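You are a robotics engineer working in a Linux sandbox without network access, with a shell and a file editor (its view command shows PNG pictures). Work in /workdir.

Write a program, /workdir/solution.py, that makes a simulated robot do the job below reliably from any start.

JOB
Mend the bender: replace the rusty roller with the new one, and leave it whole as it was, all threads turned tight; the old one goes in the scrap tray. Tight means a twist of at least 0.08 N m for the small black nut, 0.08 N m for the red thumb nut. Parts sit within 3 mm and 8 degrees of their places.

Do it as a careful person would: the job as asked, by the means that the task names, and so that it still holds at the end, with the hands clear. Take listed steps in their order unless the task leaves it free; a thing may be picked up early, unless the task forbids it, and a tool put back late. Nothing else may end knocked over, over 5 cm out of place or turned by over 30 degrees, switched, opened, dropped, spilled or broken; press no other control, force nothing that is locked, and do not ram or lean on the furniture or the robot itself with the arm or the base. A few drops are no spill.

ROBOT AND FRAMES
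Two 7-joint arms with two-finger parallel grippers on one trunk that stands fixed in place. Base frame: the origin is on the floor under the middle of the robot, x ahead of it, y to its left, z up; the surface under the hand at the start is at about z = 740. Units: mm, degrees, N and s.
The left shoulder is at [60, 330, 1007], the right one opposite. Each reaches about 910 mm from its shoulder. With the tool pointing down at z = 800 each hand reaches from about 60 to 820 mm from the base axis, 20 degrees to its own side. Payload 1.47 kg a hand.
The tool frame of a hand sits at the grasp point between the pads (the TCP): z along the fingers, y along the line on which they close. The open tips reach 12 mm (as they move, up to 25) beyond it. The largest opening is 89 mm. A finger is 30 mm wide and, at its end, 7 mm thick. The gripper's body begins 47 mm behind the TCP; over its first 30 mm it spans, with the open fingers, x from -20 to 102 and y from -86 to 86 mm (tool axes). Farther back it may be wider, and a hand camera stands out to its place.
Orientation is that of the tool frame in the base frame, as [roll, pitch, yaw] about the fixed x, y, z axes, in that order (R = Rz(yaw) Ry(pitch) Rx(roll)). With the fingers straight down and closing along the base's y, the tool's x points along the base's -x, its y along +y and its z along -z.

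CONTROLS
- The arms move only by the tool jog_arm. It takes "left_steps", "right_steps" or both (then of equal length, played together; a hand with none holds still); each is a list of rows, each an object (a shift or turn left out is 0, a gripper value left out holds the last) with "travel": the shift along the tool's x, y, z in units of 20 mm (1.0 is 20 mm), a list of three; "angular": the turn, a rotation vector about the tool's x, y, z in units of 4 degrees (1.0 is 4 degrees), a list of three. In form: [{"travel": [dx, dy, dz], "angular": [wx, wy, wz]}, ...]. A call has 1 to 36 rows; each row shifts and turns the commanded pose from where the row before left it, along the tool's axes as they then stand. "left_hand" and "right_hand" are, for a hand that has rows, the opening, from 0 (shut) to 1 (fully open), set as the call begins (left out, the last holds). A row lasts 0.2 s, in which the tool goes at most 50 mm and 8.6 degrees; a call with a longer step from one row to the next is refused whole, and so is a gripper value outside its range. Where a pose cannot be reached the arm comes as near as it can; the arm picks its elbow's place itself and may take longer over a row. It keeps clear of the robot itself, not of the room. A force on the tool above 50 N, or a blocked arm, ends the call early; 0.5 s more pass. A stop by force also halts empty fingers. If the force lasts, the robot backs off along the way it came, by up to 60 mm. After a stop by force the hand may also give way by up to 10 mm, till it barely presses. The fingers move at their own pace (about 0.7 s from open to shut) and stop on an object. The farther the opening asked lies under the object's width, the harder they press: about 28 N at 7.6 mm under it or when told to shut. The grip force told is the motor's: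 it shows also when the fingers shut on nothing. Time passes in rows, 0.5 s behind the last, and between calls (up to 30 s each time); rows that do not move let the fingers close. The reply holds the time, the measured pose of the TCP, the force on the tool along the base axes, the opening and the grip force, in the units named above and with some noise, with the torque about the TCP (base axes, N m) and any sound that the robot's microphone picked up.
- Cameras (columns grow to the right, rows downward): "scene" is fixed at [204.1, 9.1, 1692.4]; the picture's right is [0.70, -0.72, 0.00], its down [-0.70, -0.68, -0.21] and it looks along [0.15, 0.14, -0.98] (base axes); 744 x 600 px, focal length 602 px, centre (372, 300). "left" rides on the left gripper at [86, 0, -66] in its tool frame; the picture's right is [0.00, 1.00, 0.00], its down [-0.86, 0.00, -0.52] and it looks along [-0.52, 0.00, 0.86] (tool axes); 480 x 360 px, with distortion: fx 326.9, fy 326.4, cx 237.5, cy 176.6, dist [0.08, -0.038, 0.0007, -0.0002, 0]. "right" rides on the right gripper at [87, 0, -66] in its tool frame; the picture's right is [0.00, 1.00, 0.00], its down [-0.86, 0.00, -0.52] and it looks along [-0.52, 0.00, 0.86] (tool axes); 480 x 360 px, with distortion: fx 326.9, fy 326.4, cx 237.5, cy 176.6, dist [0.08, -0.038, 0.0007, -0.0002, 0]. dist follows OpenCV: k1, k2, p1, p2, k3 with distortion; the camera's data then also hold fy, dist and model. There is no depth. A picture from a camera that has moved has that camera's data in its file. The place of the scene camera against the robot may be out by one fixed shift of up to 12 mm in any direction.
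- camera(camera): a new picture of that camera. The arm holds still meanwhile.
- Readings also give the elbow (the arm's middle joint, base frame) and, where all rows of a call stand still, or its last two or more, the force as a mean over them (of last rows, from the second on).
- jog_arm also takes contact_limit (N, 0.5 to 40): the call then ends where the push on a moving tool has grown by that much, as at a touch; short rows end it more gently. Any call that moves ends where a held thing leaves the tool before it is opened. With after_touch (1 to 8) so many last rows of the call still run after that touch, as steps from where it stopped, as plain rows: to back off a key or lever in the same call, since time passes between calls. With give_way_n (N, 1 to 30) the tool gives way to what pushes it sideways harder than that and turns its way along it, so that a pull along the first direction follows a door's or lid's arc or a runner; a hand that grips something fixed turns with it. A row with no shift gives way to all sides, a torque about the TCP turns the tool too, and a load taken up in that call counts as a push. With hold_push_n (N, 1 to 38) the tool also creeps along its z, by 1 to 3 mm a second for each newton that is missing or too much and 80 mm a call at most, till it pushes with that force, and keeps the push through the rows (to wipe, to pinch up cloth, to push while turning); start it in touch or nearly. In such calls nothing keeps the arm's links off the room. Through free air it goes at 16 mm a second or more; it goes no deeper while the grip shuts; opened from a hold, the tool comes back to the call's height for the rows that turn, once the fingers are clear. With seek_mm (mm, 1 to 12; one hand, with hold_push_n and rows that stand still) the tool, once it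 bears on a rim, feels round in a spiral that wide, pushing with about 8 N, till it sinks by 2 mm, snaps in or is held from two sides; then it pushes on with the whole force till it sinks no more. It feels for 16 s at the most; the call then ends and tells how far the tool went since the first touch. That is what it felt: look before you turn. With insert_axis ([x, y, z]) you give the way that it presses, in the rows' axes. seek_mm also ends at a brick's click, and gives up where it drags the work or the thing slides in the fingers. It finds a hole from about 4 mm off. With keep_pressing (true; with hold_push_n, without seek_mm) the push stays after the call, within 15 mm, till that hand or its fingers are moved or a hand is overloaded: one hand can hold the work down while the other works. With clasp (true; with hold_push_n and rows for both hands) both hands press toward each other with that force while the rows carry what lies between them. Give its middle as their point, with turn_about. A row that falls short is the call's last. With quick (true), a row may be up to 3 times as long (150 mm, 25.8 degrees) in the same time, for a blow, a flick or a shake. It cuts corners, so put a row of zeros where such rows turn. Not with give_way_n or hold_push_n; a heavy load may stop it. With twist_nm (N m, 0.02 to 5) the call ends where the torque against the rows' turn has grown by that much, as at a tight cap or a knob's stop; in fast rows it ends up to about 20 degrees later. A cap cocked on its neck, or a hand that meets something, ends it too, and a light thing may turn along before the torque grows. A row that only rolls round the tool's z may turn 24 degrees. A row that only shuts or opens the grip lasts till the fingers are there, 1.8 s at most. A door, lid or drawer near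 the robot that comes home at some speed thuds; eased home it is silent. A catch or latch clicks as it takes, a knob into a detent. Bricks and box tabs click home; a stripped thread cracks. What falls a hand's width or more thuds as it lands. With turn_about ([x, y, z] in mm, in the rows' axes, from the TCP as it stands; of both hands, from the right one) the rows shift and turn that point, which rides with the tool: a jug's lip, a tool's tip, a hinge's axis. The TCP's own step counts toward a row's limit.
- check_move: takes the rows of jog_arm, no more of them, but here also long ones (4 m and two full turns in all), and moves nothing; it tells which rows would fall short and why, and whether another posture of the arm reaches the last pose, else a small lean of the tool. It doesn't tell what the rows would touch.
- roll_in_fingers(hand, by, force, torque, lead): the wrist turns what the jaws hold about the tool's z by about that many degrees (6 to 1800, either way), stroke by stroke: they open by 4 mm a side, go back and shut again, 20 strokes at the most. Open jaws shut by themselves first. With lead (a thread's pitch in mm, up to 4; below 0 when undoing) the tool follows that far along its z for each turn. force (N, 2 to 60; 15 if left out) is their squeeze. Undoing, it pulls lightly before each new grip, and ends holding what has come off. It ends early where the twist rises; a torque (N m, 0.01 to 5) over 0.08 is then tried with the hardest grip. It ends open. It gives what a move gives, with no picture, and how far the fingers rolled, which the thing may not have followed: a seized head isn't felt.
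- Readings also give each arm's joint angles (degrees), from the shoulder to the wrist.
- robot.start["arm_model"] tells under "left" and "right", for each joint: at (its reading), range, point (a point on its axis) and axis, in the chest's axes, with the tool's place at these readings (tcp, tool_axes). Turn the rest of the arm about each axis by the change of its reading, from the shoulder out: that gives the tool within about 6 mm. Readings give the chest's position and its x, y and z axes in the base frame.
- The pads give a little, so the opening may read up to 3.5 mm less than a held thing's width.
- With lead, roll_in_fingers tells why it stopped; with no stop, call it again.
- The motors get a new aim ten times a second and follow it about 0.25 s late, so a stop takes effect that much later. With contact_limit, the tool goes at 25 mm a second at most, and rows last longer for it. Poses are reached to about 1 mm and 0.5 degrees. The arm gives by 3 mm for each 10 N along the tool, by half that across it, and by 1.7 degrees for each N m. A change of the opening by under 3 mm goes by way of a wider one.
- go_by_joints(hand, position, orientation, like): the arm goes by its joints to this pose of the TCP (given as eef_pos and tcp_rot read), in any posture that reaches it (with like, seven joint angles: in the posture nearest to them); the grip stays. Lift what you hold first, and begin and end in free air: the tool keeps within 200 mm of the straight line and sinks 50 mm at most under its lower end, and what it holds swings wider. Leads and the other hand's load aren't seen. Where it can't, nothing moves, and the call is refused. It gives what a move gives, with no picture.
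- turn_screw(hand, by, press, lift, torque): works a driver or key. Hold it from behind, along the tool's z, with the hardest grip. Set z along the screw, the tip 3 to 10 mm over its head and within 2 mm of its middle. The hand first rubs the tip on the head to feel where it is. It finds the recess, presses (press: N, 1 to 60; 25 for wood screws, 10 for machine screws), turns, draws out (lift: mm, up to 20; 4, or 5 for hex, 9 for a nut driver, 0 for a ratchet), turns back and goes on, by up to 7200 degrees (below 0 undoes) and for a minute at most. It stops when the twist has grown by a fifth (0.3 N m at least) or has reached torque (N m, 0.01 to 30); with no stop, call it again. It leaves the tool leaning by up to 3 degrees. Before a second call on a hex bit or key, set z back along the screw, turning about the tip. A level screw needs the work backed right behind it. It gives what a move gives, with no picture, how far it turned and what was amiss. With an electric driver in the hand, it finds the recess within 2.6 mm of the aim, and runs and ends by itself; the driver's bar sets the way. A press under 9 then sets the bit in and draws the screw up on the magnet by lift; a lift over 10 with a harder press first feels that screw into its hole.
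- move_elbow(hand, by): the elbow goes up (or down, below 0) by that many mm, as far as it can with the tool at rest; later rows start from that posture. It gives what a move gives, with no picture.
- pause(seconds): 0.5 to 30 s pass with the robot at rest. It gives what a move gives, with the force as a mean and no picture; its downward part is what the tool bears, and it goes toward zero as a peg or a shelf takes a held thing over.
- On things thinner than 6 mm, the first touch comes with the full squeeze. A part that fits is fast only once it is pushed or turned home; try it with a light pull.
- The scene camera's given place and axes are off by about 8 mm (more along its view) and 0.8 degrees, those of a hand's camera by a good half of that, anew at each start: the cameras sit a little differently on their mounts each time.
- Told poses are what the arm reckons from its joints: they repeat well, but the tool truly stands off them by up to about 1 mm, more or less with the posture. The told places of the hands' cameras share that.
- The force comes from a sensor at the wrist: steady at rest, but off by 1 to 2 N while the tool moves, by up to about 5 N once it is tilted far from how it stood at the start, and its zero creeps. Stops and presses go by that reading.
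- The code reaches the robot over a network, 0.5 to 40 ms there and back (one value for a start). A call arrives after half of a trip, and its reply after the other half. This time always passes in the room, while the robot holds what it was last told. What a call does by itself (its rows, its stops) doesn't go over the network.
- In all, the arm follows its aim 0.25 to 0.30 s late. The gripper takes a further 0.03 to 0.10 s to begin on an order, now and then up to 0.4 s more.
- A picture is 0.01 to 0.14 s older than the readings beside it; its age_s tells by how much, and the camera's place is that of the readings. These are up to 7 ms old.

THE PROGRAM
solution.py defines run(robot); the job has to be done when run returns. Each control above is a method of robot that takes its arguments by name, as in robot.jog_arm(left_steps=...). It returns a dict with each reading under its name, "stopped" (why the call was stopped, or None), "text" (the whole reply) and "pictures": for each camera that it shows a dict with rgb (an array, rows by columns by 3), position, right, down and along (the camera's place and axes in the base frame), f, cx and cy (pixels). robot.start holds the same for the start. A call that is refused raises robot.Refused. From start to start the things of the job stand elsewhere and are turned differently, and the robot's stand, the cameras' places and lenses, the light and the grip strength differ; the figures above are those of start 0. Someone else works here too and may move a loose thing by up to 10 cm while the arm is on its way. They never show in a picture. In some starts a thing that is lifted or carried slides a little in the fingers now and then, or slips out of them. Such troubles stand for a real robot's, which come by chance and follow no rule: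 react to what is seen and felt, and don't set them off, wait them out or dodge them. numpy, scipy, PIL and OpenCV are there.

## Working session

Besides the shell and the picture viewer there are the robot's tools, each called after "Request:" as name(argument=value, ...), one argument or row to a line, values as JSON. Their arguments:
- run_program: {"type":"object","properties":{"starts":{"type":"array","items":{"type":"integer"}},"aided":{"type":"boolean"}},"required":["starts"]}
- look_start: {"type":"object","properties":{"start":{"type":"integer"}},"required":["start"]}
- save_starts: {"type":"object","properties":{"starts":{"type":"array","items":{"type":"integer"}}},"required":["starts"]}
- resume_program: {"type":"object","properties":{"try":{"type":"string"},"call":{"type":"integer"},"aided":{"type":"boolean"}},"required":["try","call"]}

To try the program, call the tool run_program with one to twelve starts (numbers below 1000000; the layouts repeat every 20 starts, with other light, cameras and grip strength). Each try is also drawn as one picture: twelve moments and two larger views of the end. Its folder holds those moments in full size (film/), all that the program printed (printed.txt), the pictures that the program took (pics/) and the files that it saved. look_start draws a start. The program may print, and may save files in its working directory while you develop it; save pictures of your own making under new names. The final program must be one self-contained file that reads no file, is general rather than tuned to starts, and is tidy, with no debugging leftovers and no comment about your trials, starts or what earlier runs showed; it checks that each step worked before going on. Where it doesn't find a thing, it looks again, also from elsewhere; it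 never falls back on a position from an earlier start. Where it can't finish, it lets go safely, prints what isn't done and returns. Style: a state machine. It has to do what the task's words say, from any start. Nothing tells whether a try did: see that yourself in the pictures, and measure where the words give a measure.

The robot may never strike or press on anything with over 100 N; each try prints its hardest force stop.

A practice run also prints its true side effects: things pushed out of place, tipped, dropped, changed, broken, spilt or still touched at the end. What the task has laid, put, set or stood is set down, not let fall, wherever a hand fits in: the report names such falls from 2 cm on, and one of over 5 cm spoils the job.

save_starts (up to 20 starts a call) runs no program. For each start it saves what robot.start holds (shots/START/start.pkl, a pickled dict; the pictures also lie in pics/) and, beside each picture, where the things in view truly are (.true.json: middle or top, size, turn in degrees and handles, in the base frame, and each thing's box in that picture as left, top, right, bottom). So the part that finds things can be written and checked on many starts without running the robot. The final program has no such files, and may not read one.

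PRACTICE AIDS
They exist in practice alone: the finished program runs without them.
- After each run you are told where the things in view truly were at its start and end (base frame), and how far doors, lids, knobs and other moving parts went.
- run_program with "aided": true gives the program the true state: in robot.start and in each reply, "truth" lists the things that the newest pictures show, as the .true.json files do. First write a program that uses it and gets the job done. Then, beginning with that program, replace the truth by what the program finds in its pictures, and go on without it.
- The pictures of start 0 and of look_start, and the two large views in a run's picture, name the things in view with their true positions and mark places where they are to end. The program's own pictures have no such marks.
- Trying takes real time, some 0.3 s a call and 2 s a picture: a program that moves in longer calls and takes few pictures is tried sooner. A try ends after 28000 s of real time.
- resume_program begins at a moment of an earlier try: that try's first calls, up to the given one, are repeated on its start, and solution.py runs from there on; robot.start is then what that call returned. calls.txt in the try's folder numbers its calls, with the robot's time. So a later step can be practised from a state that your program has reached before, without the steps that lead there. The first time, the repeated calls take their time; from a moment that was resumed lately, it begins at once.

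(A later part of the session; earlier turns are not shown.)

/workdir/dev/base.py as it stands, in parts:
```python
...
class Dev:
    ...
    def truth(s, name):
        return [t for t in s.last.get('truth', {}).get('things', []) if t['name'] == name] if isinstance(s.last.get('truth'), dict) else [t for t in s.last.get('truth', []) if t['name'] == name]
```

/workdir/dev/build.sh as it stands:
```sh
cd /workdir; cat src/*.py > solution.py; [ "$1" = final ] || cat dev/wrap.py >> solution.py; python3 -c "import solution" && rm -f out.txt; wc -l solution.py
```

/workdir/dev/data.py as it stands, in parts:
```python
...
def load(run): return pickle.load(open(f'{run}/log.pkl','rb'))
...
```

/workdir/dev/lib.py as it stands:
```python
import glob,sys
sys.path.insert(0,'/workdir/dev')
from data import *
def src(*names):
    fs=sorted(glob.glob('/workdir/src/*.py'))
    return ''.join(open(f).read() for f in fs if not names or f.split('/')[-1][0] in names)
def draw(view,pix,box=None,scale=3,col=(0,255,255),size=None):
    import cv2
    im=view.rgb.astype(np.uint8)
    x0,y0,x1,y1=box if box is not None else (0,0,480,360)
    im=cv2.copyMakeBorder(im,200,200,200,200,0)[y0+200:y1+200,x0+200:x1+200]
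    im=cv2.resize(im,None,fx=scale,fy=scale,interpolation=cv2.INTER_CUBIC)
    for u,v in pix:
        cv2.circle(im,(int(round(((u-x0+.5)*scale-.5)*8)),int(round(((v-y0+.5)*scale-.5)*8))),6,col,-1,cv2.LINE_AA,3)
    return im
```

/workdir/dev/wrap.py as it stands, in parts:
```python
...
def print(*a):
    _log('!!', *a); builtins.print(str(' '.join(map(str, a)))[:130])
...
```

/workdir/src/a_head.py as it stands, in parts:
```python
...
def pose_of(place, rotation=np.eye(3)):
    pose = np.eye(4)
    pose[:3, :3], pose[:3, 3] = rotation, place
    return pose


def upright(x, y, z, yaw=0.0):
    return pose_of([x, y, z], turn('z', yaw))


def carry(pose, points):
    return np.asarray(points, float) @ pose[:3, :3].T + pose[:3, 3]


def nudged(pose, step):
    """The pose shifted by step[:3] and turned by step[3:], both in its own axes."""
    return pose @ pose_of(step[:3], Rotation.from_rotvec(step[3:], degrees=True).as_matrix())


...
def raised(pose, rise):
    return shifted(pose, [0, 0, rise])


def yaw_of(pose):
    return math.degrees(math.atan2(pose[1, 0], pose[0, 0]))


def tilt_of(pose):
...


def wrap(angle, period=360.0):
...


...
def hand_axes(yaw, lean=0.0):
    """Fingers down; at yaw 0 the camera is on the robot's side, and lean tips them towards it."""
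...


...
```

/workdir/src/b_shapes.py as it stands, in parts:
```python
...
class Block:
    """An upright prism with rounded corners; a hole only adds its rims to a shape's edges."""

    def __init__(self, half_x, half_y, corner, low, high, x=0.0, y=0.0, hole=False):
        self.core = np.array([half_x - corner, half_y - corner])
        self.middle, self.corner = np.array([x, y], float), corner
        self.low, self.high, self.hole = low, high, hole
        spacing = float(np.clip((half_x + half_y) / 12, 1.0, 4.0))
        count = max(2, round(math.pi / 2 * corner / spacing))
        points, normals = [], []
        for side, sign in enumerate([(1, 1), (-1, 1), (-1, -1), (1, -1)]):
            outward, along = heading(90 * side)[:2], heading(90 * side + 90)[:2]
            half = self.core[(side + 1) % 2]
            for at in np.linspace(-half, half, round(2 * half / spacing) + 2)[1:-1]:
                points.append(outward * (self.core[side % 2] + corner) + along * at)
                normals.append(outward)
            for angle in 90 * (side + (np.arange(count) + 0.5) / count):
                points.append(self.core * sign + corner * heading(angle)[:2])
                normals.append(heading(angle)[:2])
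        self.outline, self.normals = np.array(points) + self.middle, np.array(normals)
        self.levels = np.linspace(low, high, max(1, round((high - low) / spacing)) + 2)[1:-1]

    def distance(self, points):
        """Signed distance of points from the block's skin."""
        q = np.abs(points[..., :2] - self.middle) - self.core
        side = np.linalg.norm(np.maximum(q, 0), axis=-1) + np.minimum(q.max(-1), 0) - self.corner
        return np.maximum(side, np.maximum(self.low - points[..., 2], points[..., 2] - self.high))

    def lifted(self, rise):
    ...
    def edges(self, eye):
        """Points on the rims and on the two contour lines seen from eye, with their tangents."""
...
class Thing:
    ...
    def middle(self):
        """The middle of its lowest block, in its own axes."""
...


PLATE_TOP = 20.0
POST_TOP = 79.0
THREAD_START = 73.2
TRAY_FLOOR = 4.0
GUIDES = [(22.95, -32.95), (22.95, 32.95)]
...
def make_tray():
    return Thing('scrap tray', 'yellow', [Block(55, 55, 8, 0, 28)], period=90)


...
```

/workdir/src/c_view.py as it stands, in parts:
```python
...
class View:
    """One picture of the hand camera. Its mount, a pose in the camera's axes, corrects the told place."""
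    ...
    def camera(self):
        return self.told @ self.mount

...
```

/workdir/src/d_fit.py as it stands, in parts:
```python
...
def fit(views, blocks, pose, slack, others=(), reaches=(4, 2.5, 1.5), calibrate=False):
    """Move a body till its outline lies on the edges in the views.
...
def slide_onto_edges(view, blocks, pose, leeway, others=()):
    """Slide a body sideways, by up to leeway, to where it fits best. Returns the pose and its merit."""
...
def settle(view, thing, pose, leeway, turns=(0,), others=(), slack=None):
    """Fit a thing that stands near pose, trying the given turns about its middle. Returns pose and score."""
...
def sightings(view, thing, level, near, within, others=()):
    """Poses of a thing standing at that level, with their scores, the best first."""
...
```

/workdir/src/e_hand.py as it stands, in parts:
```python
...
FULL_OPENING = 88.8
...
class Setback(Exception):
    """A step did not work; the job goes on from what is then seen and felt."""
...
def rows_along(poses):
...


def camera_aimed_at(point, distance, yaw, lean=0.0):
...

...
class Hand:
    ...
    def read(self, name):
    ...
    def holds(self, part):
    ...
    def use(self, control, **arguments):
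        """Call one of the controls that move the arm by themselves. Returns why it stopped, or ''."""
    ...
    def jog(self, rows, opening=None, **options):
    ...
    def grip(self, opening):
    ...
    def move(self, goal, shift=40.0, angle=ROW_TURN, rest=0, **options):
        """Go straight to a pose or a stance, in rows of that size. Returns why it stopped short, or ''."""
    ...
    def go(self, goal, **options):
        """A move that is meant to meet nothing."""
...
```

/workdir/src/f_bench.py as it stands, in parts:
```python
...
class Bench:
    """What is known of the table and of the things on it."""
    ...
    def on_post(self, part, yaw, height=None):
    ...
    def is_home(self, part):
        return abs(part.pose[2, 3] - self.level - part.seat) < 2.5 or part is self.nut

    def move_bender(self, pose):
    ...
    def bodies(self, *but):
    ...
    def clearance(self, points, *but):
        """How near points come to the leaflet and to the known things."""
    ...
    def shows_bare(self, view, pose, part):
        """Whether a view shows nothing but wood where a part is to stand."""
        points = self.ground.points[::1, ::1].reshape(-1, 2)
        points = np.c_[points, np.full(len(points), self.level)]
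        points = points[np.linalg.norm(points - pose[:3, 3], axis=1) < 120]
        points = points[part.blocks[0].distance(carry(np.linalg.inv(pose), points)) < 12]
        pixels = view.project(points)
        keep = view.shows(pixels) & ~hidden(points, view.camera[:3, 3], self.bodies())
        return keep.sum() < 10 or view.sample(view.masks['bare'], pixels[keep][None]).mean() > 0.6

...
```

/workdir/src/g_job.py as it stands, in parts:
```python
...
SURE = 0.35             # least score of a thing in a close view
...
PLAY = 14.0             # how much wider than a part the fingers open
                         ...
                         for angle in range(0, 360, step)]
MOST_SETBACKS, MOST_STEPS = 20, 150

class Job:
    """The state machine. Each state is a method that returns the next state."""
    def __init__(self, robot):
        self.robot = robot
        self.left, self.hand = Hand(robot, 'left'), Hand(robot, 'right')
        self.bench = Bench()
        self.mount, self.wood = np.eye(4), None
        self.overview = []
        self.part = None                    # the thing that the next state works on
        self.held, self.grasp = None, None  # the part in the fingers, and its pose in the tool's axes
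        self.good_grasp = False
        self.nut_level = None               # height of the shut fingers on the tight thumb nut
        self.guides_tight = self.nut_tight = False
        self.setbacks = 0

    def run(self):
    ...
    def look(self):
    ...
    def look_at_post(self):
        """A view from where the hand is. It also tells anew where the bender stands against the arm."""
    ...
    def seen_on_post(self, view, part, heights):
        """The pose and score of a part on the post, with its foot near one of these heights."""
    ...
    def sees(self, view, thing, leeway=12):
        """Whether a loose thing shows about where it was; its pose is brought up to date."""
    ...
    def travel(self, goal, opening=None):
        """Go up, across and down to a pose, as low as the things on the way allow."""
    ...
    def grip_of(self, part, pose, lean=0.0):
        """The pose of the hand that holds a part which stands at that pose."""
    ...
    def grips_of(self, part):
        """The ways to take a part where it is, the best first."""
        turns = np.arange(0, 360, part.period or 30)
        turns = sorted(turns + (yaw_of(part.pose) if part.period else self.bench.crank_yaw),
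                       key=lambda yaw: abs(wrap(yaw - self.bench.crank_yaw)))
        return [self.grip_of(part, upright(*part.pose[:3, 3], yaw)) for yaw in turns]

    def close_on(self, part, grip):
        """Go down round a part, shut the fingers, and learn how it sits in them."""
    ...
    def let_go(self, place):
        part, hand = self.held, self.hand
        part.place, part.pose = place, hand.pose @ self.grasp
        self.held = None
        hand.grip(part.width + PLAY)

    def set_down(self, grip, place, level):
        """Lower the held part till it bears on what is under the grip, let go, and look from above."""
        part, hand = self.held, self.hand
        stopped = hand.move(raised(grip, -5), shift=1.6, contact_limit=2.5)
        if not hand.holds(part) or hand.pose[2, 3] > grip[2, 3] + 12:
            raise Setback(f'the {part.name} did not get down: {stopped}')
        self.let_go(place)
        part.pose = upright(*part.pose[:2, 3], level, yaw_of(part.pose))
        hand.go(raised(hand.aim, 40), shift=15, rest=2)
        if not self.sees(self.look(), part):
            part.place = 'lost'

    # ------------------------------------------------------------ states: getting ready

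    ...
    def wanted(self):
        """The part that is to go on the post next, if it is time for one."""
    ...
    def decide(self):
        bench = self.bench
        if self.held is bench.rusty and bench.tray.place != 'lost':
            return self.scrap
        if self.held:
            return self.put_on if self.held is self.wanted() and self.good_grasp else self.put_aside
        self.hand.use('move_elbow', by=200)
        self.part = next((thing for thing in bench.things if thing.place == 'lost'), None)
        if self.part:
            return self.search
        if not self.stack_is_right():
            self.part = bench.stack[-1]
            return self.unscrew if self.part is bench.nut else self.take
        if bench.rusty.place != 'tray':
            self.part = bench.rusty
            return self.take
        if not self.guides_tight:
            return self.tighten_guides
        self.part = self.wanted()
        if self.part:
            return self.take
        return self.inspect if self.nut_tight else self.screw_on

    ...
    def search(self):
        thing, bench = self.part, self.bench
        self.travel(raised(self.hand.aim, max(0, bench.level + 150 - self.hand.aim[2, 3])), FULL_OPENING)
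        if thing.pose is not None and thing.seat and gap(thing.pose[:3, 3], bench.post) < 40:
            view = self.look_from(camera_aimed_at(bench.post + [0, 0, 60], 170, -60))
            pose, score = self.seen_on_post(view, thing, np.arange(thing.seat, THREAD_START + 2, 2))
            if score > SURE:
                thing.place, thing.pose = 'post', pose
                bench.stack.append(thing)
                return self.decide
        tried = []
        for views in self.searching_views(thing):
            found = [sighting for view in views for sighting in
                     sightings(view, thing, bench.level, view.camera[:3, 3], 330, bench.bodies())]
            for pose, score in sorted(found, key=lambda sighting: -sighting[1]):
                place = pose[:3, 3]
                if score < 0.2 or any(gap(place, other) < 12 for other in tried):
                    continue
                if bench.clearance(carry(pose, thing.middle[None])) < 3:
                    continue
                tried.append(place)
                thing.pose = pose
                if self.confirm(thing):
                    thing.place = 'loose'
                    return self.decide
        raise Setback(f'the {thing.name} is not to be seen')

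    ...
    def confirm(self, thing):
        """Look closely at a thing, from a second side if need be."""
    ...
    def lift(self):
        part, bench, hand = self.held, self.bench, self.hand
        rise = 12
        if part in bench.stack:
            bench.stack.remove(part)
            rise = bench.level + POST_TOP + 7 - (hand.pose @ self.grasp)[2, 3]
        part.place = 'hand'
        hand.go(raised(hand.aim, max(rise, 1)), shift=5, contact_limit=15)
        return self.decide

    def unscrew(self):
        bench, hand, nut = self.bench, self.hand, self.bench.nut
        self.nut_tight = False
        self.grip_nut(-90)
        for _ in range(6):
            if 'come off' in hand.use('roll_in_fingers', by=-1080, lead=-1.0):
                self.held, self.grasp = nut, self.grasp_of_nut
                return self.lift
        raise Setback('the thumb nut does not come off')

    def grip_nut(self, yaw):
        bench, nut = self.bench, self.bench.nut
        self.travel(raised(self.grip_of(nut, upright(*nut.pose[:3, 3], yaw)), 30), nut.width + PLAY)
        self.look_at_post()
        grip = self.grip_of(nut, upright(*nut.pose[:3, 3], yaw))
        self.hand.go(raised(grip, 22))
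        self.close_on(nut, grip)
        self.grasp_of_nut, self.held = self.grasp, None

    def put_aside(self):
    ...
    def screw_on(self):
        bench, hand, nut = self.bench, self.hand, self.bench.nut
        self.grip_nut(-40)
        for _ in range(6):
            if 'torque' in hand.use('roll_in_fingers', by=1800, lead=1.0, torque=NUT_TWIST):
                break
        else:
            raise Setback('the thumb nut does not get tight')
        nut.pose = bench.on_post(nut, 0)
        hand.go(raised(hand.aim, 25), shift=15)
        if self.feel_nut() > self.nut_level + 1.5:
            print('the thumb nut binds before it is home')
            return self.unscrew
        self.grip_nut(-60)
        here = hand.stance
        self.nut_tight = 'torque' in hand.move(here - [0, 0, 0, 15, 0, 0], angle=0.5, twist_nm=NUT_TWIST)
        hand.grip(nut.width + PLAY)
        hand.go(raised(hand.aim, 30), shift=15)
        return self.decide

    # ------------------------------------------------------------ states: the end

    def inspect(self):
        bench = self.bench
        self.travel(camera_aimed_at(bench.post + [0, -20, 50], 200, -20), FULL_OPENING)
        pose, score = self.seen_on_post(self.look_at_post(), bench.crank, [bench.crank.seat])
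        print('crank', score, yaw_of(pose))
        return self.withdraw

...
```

```bash
cd /workdir; python3 - <<'E'
import re
def sub(f,a,b,n=1):
    s=open(f).read(); assert s.count(a)>=1,(f,a); 
    if n==1: assert s.count(a)==1,(f,a,s.count(a))
    open(f,'w').write(s.replace(a,b))
B='src/b_shapes.py'
sub(B,'''    """An upright prism with rounded corners; a hole only adds its rims to a shape's edges."""

    def __init__(self, half_x, half_y, corner, low, high, x=0.0, y=0.0, hole=False):''','''    """An upright prism with rounded corners, open at the top if it has a wall.

    A hole only adds its rims to a shape's edges.
    """

    def __init__(self, half_x, half_y, corner, low, high, x=0.0, y=0.0, hole=False, wall=0.0):''')
sub(B,'self.low, self.high, self.hole = low, high, hole','self.low, self.high, self.hole, self.wall = low, high, hole, wall')
sub(B,'''        return np.maximum(side, np.maximum(self.low - points[..., 2], points[..., 2] - self.high))
''','''        below = self.low - points[..., 2]
        solid = np.maximum(side, np.maximum(below, points[..., 2] - self.high))
        return np.maximum(solid, np.minimum(-side, -below) - self.wall) if self.wall else solid

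    def covers(self, point):
        return self.distance(np.r_[point[:2], self.low + 1]) < 0
''')
sub(B,'[Block(55, 55, 8, 0, 28)]','[Block(55, 55, 8, 0, 28, wall=3.5)]')
F='src/f_bench.py'
sub(F,'''        return abs(part.pose[2, 3] - self.level - part.seat) < 2.5 or part is self.nut
''','''        return part.pose[2, 3] - self.level - part.seat < 3.5 or part is self.nut

    def is_over(self, thing, point):
        return thing.place != 'lost' and thing.blocks[0].covers(carry(np.linalg.inv(thing.pose), point))

    def level_at(self, point):
        """The height of what a loose part rests on there."""
        return self.level + max(PLATE_TOP * self.is_over(self.bender, point), TRAY_FLOOR * self.is_over(self.tray, point))
''')
sub(F,'self.ground.points[::1, ::1].reshape','self.ground.points.reshape')
G='src/g_job.py'
sub(G,'''        turns = np.arange(0, 360, part.period or 30)
        turns = sorted(turns + (yaw_of(part.pose) if part.period else self.bench.crank_yaw),
                       key=lambda yaw: abs(wrap(yaw - self.bench.crank_yaw)))
        return [self.grip_of(part, upright(*part.pose[:3, 3], yaw)) for yaw in turns]
''','''        turns = np.arange(0, 360, part.period or 30)
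        turns = sorted(turns + (yaw_of(part.pose) if part.period else self.bench.crank_yaw),
                       key=lambda yaw: abs(wrap(yaw - self.bench.crank_yaw)))
        grips = [self.grip_of(part, upright(*part.pose[:3, 3], yaw)) for yaw in turns]
        return grips + [nudged(grips[0], [0, 0, 0, 0, 0, 180])]
''')
sub(G,'''        if not self.sees(self.look(), part):
            part.place = 'lost'

    # ------------------------------------------------------------ states: getting ready''','''        if not self.sees(self.look(), part):
            part.place = 'lost'

    # ------------------------------------------------------------ states: getting ready''')
sub(G,'''            found = [sighting for view in views for sighting in
                     sightings(view, thing, bench.level, view.camera[:3, 3], 330, bench.bodies())]
''','''            areas = [(bench.level, None, 330)] + [(bench.level + PLATE_TOP, bench.post, 100)] * (thing is not bench.tray)
            found = [sighting for view in views for level, near, within in areas for sighting in
                     sightings(view, thing, level, view.camera[:3, 3] if near is None else near, within, bench.bodies())]
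''')
sub(G,'''                if bench.clearance(carry(pose, thing.middle[None])) < 3:
                    continue
                tried.append(place)
                thing.pose = pose
                if self.confirm(thing):
                    thing.place = 'loose'
                    return self.decide
''','''                level = bench.level_at(carry(pose, thing.middle))
                if abs(level - place[2]) > 6 or bench.clearance(carry(pose, thing.middle[None]), bench.tray) < 3:
                    continue
                tried.append(place)
                thing.pose = raised(pose, level - place[2])
                if self.confirm(thing):
                    thing.place = 'tray' if bench.is_over(bench.tray, thing.pose[:3, 3]) else 'loose'
                    return self.decide
        self.vain_searches += 1
        if self.vain_searches == MOST_VAIN_SEARCHES:
            return self.give_up
''')
sub(G,"MOST_SETBACKS, MOST_STEPS = 20, 150","MOST_SETBACKS, MOST_VAIN_SEARCHES, MOST_STEPS = 20, 3, 150")
sub(G,"        self.setbacks = 0\n","        self.setbacks = self.vain_searches = 0\n")
sub(G,"rise = bench.level + POST_TOP + 7 - (hand.pose @ self.grasp)[2, 3]\n        part.place","rise = bench.level + POST_TOP + 10 - (hand.pose @ self.grasp)[2, 3]\n        part.place")
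sub(G,'''        self.grip_nut(-90)
        for _ in range(6):
            if 'come off' in hand.use('roll_in_fingers', by=-1080, lead=-1.0):
                self.held, self.grasp = nut, self.grasp_of_nut
                return self.lift
''','''        self.grip_nut(-90)
        for _ in range(6):
            level = hand.pose[2, 3]
            if 'come off' in hand.use('roll_in_fingers', by=-1080, lead=-PITCH):
                self.held, self.good_grasp = nut, False
                return self.lift
            rise = abs(hand.reply['fingers rolled']) / 360 * PITCH
            rise = min(rise, bench.level + THREAD_START - nut.pose[2, 3])
            nut.pose = raised(nut.pose, rise)
            hand.go(raised(hand.aim, level + rise - hand.pose[2, 3]), shift=2)
''')
sub(G,"        self.grasp_of_nut, self.held = self.grasp, None\n","        self.held = None\n")
sub(G,"by=1800, lead=1.0,","by=1800, lead=PITCH,")
sub(B,"THREAD_START = 73.2\n","THREAD_START, PITCH = 73.2, 1.0\n")
sub(G,'''        self.part = self.wanted()
        if self.part:
            return self.take
''','''        if bench.crank in bench.stack and abs(wrap(yaw_of(bench.crank.pose) - bench.crank_yaw)) > 3.5:
            return self.turn_crank
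        self.part = self.wanted()
        if self.part:
            return self.take
''')
s=open(G).read()
i=s.index("    # ------------------------------------------------------------ states: the end")
s=s[:i]+'''    def turn_crank(self):
        """Turn the crank back to where it pointed."""
        bench, hand, crank = self.bench, self.hand, self.bench.crank
        grips = [self.grip_of(crank, bench.on_post(crank, yaw) @ upright(22, 0, 0))
                 for yaw in yaw_of(crank.pose) + np.linspace(0, wrap(bench.crank_yaw - yaw_of(crank.pose)), 20)]
        self.travel(raised(grips[0], 45), crank.width + PLAY)
        hand.go(grips[0], shift=4, contact_limit=5)
        hand.grip(crank.width - 1)
        stopped = hand.jog(rows_along([hand.aim, *grips[1:]]), contact_limit=8)
        hand.aim = hand.pose
        hand.grip(crank.width + PLAY)
        hand.go(raised(hand.aim, 45), shift=15, rest=2)
        self.check_on_post(self.look_at_post(), crank)
        if stopped:
            raise Setback('the crank does not turn')
        return self.decide

    def check_on_post(self, view, part):
        pose, score = self.seen_on_post(view, part, [part.seat])
        if score > SURE:
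            part.pose = pose
        return score > SURE

    # ------------------------------------------------------------ states: the end

    def inspect(self):
        """Look at the finished bender and into the tray."""
        bench = self.bench
        self.travel(camera_aimed_at(bench.post + [0, -20, 50], 200, -20), FULL_OPENING)
        view = self.look_at_post()
        unseen = [part.name for part in (bench.crank, bench.nut) if not self.check_on_post(view, part)]
        if unseen:
            raise Setback(f'the {unseen[0]} does not show on the bender')
        if abs(wrap(yaw_of(bench.crank.pose) - bench.crank_yaw)) > 3.5:
            return self.turn_crank
        if not self.confirm(bench.rusty):
            bench.rusty.place = bench.tray.place = 'lost'
            return self.decide
        return self.withdraw

    def withdraw(self):
        self.travel(pose_of(self.bench.post + [-60, -100, 330], hand_axes(-90)), FULL_OPENING)
        print('The bender is mended and the rusty roller is in the scrap tray.')

    def give_up(self):
        """Set down what is held, get clear, and tell what is left to do."""
        bench, hand = self.bench, self.hand
        try:
            if self.held and hand.holds(self.held):
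                self.put_aside()
            hand.grip(FULL_OPENING if hand.pose[2, 3] > bench.level + 150 else hand.opening + 8)
            hand.move(raised(hand.aim, max(0, bench.level + 250 - hand.aim[2, 3])), shift=5, contact_limit=10)
        except (Setback, self.robot.Refused) as setback:
            print(f'give_up: {setback}')
        left = [f'the {part.name} is not on the post' for part in bench.goal if part not in bench.stack]
        left += ['the rusty roller is not in the tray'] * (bench.rusty.place != 'tray')
        left += ['the small black nuts are not checked'] * (not self.guides_tight)
        left += ['the thumb nut is not tight'] * (not self.nut_tight)
        print('Not done:', '; '.join(left or ['the result is not checked']))


def run(robot):
    Job(robot).run()
'''
open(G,'w').write(s)
E
sh dev/build.sh
cat > dev/rl.py <<'E'
from lib import *
exec(src('a','b','c','d','e','f'))
np.set_printoptions(precision=2,suppress=True,linewidth=200)
def hand_of(l): return pose_of(l['right_eef_pos'],Rotation.from_euler('xyz',l['right_tcp_rot'],degrees=True).as_matrix())
def mk(e):
    t,c,r,l,b=e
    v=View(r['pictures'][c],hand_of(l),l['right_opening'],b['mount'],b['wood'] if b['wood'] is not None else (.31,-.38)); v.tag=t; v.truth={q['name']:q for q in r.get('truth',[])}
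    B=Bench(); B.level=b['level']
    for th in B.things: th.place,th.pose=b[th.name]
    v.grasp=b['grasp']; v.held=b['held']
    return v,B
def P(p): return '%s yaw %.1f tilt %.1f' % (p[:3, 3], yaw_of(p), tilt_of(p))
E
cat > dev/t8.py <<'E'
from rl import *
L=load('runs/016_start0')
v,B=mk(L[26]); p,q=settle(v,B.rusty,B.rusty.pose,12,[0],B.bodies(B.rusty)); print(P(p),q)
v,B=mk(L[25]); p,q=settle(v,B.tray,B.tray.pose,12,[0],B.bodies(B.tray)); print(P(p),q)
for i in (27,28,29):
    v,B=mk(L[i]); print([(P(p),q) for p,q in sightings(v,B.rusty,B.level,v.camera[:3,3],330,B.bodies())][:2])
for i in (12,13,16,17,20,21,24,25):
    v,B=mk(L[i]); part=[t for t in B.things if t.name==v.held][0]
    T=v.truth[part.name]
    pose,_=slide_onto_edges(v,part.blocks,v.hand@v.grasp,5)
    for sl in ([2,2,0,0,0,0],[2,2,2,0,0,0],[2,2,2,3,3,0]):
        p,q=fit([v],part.blocks,pose,sl,reaches=(2.5,1.5,1.5)); print(i,part.name,P(p),round(q,2),'|',T['centre'],T['foot_top_z'],T['tilt'])
E
cd dev && cd .. && python3 dev/t8.py
```

```text
1513 solution.py
[348.94 264.51 743.7 ] yaw -116.4 tilt 0.0 0.6681222707423581
[348.78 264.26 739.7 ] yaw 54.3 tilt 0.0 0.6194029850746269
[('[348.36 264.28 739.7 ] yaw -26.0 tilt 0.0', 0.786096256684492), ('[219.51 323.25 739.7 ] yaw 35.6 tilt 0.0', 0.08949176082766154)]
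[('[348.09 266.76 739.7 ] yaw -26.3 tilt 0.0', 0.8367346938775511), ('[218.9  219.75 739.7 ] yaw -41.7 tilt 0.0', 0.09321714274021758)]
[('[217.67  20.87 739.7 ] yaw -0.4 tilt 0.0', 0.09664764689103046), ('[218.81 -13.67 739.7 ] yaw 3.6 tilt 0.0', 0.08659469091940505)]
12 red thumb nut [402.66  69.95 807.1 ] yaw -90.3 tilt 0.0 0.7 | [403.0, 70.0, 813.0] [807.0, 820.0] 0
12 red thumb nut [402.57  69.01 805.95] yaw -90.3 tilt 0.0 0.79 | [403.0, 70.0, 813.0] [807.0, 820.0] 0
12 red thumb nut [402.74  69.47 806.14] yaw -90.3 tilt 1.5 0.82 | [403.0, 70.0, 813.0] [807.0, 820.0] 0
13 red thumb nut [520.11  71.12 769.7 ] yaw -90.3 tilt 0.1 0.29 | [520.0, 68.0, 773.0] [766.0, 780.0] 2
13 red thumb nut [520.16  67.56 765.9 ] yaw -90.3 tilt 0.1 0.77 | [520.0, 68.0, 773.0] [766.0, 780.0] 2
13 red thumb nut [520.25  68.17 766.38] yaw -90.3 tilt 2.1 0.81 | [520.0, 68.0, 773.0] [766.0, 780.0] 2
16 white spacer [402.7   67.88 796.4 ] yaw -90.3 tilt 0.0 0.46 | [403.0, 70.0, 802.0] [796.0, 807.0] 4
16 white spacer [402.67  68.39 796.96] yaw -90.3 tilt 0.0 0.44 | [403.0, 70.0, 802.0] [796.0, 807.0] 4
16 white spacer [402.67  68.86 796.99] yaw -90.3 tilt 1.5 0.49 | [403.0, 70.0, 802.0] [796.0, 807.0] 4
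17 white spacer [519.29 105.51 769.6 ] yaw -90.3 tilt 0.0 0.48 | [519.0, 106.0, 775.0] [769.0, 781.0] 4
17 white spacer [519.18 103.66 767.56] yaw -90.3 tilt 0.0 0.74 | [519.0, 106.0, 775.0] [769.0, 781.0] 4
17 white spacer [519.21 104.23 767.92] yaw -90.3 tilt 1.8 0.76 | [519.0, 106.0, 775.0] [769.0, 781.0] 4
20 crank [402.83  68.33 786.  ] yaw -89.8 tilt 0.0 0.43 | [403.0, 35.0, 805.0] [780.0, 829.0] 4
20 crank [402.67  67.03 784.23] yaw -89.8 tilt 0.0 0.49 | [403.0, 35.0, 805.0] [780.0, 829.0] 4
20 crank [402.7   67.03 784.3 ] yaw -89.8 tilt 0.3 0.47 | [403.0, 35.0, 805.0] [780.0, 829.0] 4
21 crank [519.71  28.25 770.1 ] yaw -89.8 tilt 0.0 0.33 | [520.0, -5.0, 789.0] [765.0, 813.0] 5
21 crank [519.63  26.65 768.13] yaw -89.8 tilt 0.0 0.43 | [520.0, -5.0, 789.0] [765.0, 813.0] 5
21 crank [519.76  27.11 768.65] yaw -89.8 tilt 1.3 0.45 | [520.0, -5.0, 789.0] [765.0, 813.0] 5
24 rusty roller [403.3   69.33 759.7 ] yaw -90.3 tilt 0.0 0.58 | [403.0, 70.0, 778.0] [760.0, 796.0] 0
24 rusty roller [403.3   69.97 760.37] yaw -90.3 tilt 0.0 0.58 | [403.0, 70.0, 778.0] [760.0, 796.0] 0
24 rusty roller [403.24  69.86 760.48] yaw -90.3 tilt 0.5 0.59 | [403.0, 70.0, 778.0] [760.0, 796.0] 0
25 rusty roller [349.22 265.6  803.6 ] yaw -116.2 tilt 0.4 0.64 | [349.0, 266.0, 822.0] [804.0, 840.0] 0
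25 rusty roller [349.   265.2  803.06] yaw -116.2 tilt 0.4 0.66 | [349.0, 266.0, 822.0] [804.0, 840.0] 0
25 rusty roller [349.09 265.33 803.71] yaw -116.2 tilt 0.5 0.65 | [349.0, 266.0, 822.0] [804.0, 840.0] 0
```

Request:
run_program(
  starts=[0,2,4,9],
  aided=true,
)

```text
start 0: the program ran to its end; ended at 691 s after 292 calls; force stops 0; side effects: none; picture: runs/017_start0/film.png
truly, at the start (base frame, mm): new roller middle [392.0, -86.0, 758.0], turned -131.0 degrees; brass guide roller middle [426.0, 103.0, 767.0], turned -90.0 degrees; brass guide roller middle [426.0, 37.0, 767.0], turned -90.0 degrees; crank middle [403.0, 35.0, 805.0], turned -90.0 degrees; white spacer middle [403.0, 70.0, 802.0], turned -90.0 degrees; small black nut middle [426.0, 103.0, 779.0], turned -90.0 degrees; small black nut middle [426.0, 37.0, 779.0], turned -90.0 degrees; red thumb nut middle [403.0, 70.0, 813.0], turned -90.0 degrees; rusty roller middle [403.0, 70.0, 778.0], turned -90.0 degrees; scrap top [349.0, 266.0, 744.0], turned -125.0 degrees; scrap tray middle [349.0, 266.0, 754.0], turned -125.0 degrees; pick carton middle [403.0, -240.0, 749.0], turned -82.0 degrees; knob carton middle [483.0, -250.0, 752.0], turned -96.0 degrees; pickup carton middle [568.0, -240.0, 753.0], turned -86.0 degrees; wax tin middle [323.0, -250.0, 749.0], turned -90.0 degrees; bender leaflet middle [700.0, 191.0, 873.0], turned -84.0 degrees
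truly, at the end (base frame, mm): new roller middle [403.0, 70.0, 778.0], turned -90.0 degrees; brass guide roller middle [426.0, 103.0, 767.0], turned -90.0 degrees; brass guide roller middle [426.0, 37.0, 767.0], turned -90.0 degrees; crank middle [403.0, 35.0, 805.0], turned -91.0 degrees; white spacer middle [403.0, 70.0, 802.0], turned 120.0 degrees; small black nut middle [426.0, 103.0, 779.0], turned -90.0 degrees; small black nut middle [426.0, 37.0, 779.0], turned -90.0 degrees; red thumb nut middle [403.0, 70.0, 813.0], turned -91.0 degrees; rusty roller middle [349.0, 266.0, 762.0], turned -116.0 degrees; scrap top [349.0, 266.0, 744.0], turned -125.0 degrees; pick carton middle [403.0, -240.0, 749.0], turned -82.0 degrees; wax tin middle [323.0, -250.0, 749.0], turned -90.0 degrees; knob carton middle [483.0, -250.0, 752.0], turned -96.0 degrees; scrap tray middle [349.0, 266.0, 754.0], turned -125.0 degrees; pickup carton middle [568.0, -240.0, 753.0], turned -86.0 degrees
truly, parts that move: blue card box inner wall turns from 90 (shut) to 0 (open) degrees: 0 at the start, 0 to 0 on the way, 0 at the end; blue card box wall top turns from 90 (shut) to 0 (open) degrees: 0 at the start, 0 to 0 on the way, 0 at the end; blue card box right front ear turns from 90 (shut) to 0 (open) degrees: -0 at the start, -0 to -0 on the way, -0 at the end; blue card box front wall turns from 90 (shut) to 0 (open) degrees: -0 at the start, -0 to -0 on the way, -0 at the end
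search: the scrap tray is not to be seen
put_on: the white spacer has slid in the fingers
The bender is mended and the rusty roller is in the scrap tray.

start 2: the program ran to its end; ended at 679 s after 278 calls; force stops 0; side effects: none; picture: runs/017_start2/film.png
truly, at the start (base frame, mm): new roller middle [536.0, -17.0, 758.0], turned 98.0 degrees; brass guide roller middle [426.0, 103.0, 767.0], turned -90.0 degrees; brass guide roller middle [426.0, 37.0, 767.0], turned -90.0 degrees; crank middle [403.0, 35.0, 805.0], turned -90.0 degrees; white spacer middle [403.0, 70.0, 802.0], turned -90.0 degrees; small black nut middle [426.0, 103.0, 779.0], turned -90.0 degrees; small black nut middle [426.0, 37.0, 779.0], turned -90.0 degrees; red thumb nut middle [403.0, 70.0, 813.0], turned -90.0 degrees; rusty roller middle [403.0, 70.0, 778.0], turned -90.0 degrees; scrap top [329.0, 254.0, 744.0], turned -68.0 degrees; scrap tray middle [329.0, 254.0, 754.0], turned -68.0 degrees; pick carton middle [403.0, -240.0, 749.0], turned -82.0 degrees; wax tin middle [323.0, -250.0, 749.0], turned -90.0 degrees; bender leaflet middle [703.0, 129.0, 873.0], turned -94.0 degrees; knob carton middle [483.0, -250.0, 752.0], turned -96.0 degrees; pickup carton middle [568.0, -240.0, 753.0], turned -86.0 degrees
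truly, at the end (base frame, mm): new roller middle [403.0, 70.0, 778.0], turned 89.0 degrees; brass guide roller middle [426.0, 103.0, 767.0], turned -90.0 degrees; brass guide roller middle [426.0, 37.0, 767.0], turned -90.0 degrees; crank middle [403.0, 35.0, 805.0], turned -91.0 degrees; white spacer middle [403.0, 70.0, 802.0], turned 68.0 degrees; small black nut middle [426.0, 103.0, 779.0], turned -90.0 degrees; small black nut middle [426.0, 37.0, 779.0], turned -90.0 degrees; red thumb nut middle [403.0, 70.0, 813.0], turned -94.0 degrees; rusty roller middle [329.0, 255.0, 762.0], turned -115.0 degrees; scrap top [329.0, 254.0, 744.0], turned -68.0 degrees; pick carton middle [403.0, -240.0, 749.0], turned -82.0 degrees; wax tin middle [323.0, -250.0, 749.0], turned -90.0 degrees; knob carton middle [483.0, -250.0, 752.0], turned -96.0 degrees; scrap tray middle [329.0, 254.0, 754.0], turned -68.0 degrees; pickup carton middle [568.0, -240.0, 753.0], turned -86.0 degrees
truly, parts that move: blue card box inner wall turns from 90 (shut) to 0 (open) degrees: 0 at the start, 0 to 0 on the way, 0 at the end
put_on: the white spacer has slid in the fingers
The bender is mended and the rusty roller is in the scrap tray.

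start 4: the program ran to its end; ended at 618 s after 242 calls; force stops 0; side effects: none; picture: runs/017_start4/film.png
truly, at the start (base frame, mm): new roller middle [409.0, -29.0, 758.0], turned 178.0 degrees; brass guide roller middle [426.0, 153.0, 767.0], turned -90.0 degrees; brass guide roller middle [426.0, 87.0, 767.0], turned -90.0 degrees; crank middle [403.0, 85.0, 805.0], turned -90.0 degrees; white spacer middle [403.0, 120.0, 802.0], turned -90.0 degrees; small black nut middle [426.0, 153.0, 779.0], turned -90.0 degrees; small black nut middle [426.0, 87.0, 779.0], turned -90.0 degrees; red thumb nut middle [403.0, 120.0, 813.0], turned -90.0 degrees; rusty roller middle [403.0, 120.0, 778.0], turned -90.0 degrees; scrap top [458.0, 304.0, 744.0], turned -108.0 degrees; scrap tray middle [458.0, 304.0, 754.0], turned -108.0 degrees; bender leaflet middle [709.0, 162.0, 873.0], turned -76.0 degrees; pick carton middle [403.0, -190.0, 749.0], turned -82.0 degrees; wax tin middle [323.0, -200.0, 749.0], turned -90.0 degrees; knob carton middle [483.0, -200.0, 752.0], turned -96.0 degrees; pickup carton middle [568.0, -190.0, 753.0], turned -86.0 degrees
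truly, at the end (base frame, mm): new roller middle [403.0, 120.0, 778.0], turned 180.0 degrees; brass guide roller middle [426.0, 153.0, 767.0], turned -90.0 degrees; brass guide roller middle [426.0, 87.0, 767.0], turned -90.0 degrees; crank middle [403.0, 85.0, 805.0], turned -91.0 degrees; white spacer middle [403.0, 120.0, 802.0], turned 60.0 degrees; small black nut middle [426.0, 153.0, 779.0], turned -90.0 degrees; small black nut middle [426.0, 87.0, 779.0], turned -90.0 degrees; red thumb nut middle [403.0, 120.0, 813.0], turned -91.0 degrees; rusty roller middle [455.0, 299.0, 762.0], turned -122.0 degrees; scrap top [458.0, 304.0, 744.0], turned -108.0 degrees; pick carton middle [403.0, -190.0, 749.0], turned -82.0 degrees; wax tin middle [323.0, -200.0, 749.0], turned -90.0 degrees; knob carton middle [483.0, -200.0, 752.0], turned -96.0 degrees; pickup carton middle [568.0, -190.0, 753.0], turned -86.0 degrees; scrap tray middle [458.0, 304.0, 754.0], turned -108.0 degrees
truly, parts that move: blue card box inner wall turns from 90 (shut) to 0 (open) degrees: 0 at the start, 0 to 0 on the way, 0 at the end
The bender is mended and the rusty roller is in the scrap tray.

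start 9: the program ran to its end; ended at 683 s after 292 calls; force stops 0; side effects: none; picture: runs/017_start9/film.png
truly, at the start (base frame, mm): new roller middle [333.0, -187.0, 758.0], turned 58.0 degrees; brass guide roller middle [376.0, 53.0, 767.0], turned -90.0 degrees; brass guide roller middle [376.0, -13.0, 767.0], turned -90.0 degrees; crank middle [353.0, -14.0, 805.0], turned -90.0 degrees; white spacer middle [353.0, 20.0, 802.0], turned -90.0 degrees; small black nut middle [376.0, 53.0, 779.0], turned -90.0 degrees; small black nut middle [376.0, -13.0, 779.0], turned -90.0 degrees; red thumb nut middle [353.0, 20.0, 813.0], turned -90.0 degrees; rusty roller middle [353.0, 20.0, 778.0], turned -90.0 degrees; scrap top [307.0, 208.0, 744.0], turned -121.0 degrees; bender leaflet middle [621.0, 116.0, 873.0], turned -91.0 degrees; scrap tray middle [307.0, 208.0, 754.0], turned -121.0 degrees; pick carton middle [353.0, -290.0, 749.0], turned -82.0 degrees; knob carton middle [433.0, -300.0, 752.0], turned -96.0 degrees; wax tin middle [273.0, -300.0, 749.0], turned -90.0 degrees; pickup carton middle [518.0, -290.0, 753.0], turned -86.0 degrees
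truly, at the end (base frame, mm): new roller middle [353.0, 20.0, 778.0], turned 90.0 degrees; brass guide roller middle [376.0, 53.0, 767.0], turned -90.0 degrees; brass guide roller middle [376.0, -13.0, 767.0], turned -90.0 degrees; crank middle [353.0, -14.0, 805.0], turned -91.0 degrees; small black nut middle [376.0, 53.0, 779.0], turned -90.0 degrees; small black nut middle [376.0, -13.0, 779.0], turned -90.0 degrees; red thumb nut middle [353.0, 20.0, 813.0], turned -133.0 degrees; rusty roller middle [307.0, 208.0, 762.0], turned -115.0 degrees; scrap top [307.0, 208.0, 744.0], turned -121.0 degrees; pick carton middle [353.0, -290.0, 749.0], turned -82.0 degrees; wax tin middle [273.0, -300.0, 749.0], turned -90.0 degrees; knob carton middle [433.0, -300.0, 752.0], turned -96.0 degrees; scrap tray middle [307.0, 208.0, 754.0], turned -121.0 degrees; pickup carton middle [518.0, -290.0, 753.0], turned -86.0 degrees
truly, parts that move: blue card box inner wall turns from 90 (shut) to 0 (open) degrees: 0 at the start, 0 to 0 on the way, 0 at the end; blue card box wall top turns from 90 (shut) to 0 (open) degrees: 0 at the start, 0 to 0 on the way, 0 at the end; blue card box left front ear turns from 90 (shut) to 0 (open) degrees: -0 at the start, -0 to -0 on the way, -0 at the end; blue card box front wall turns from 90 (shut) to 0 (open) degrees: -0 at the start, -0 to -0 on the way, -0 at the end; blue card box right front ear turns from 90 (shut) to 0 (open) degrees: -0 at the start, -0 to -0 on the way, -0 at the end
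put_on: the white spacer has slid in the fingers
put_on: the white spacer has slid in the fingers
The bender is mended and the rusty roller is in the scrap tray.
```

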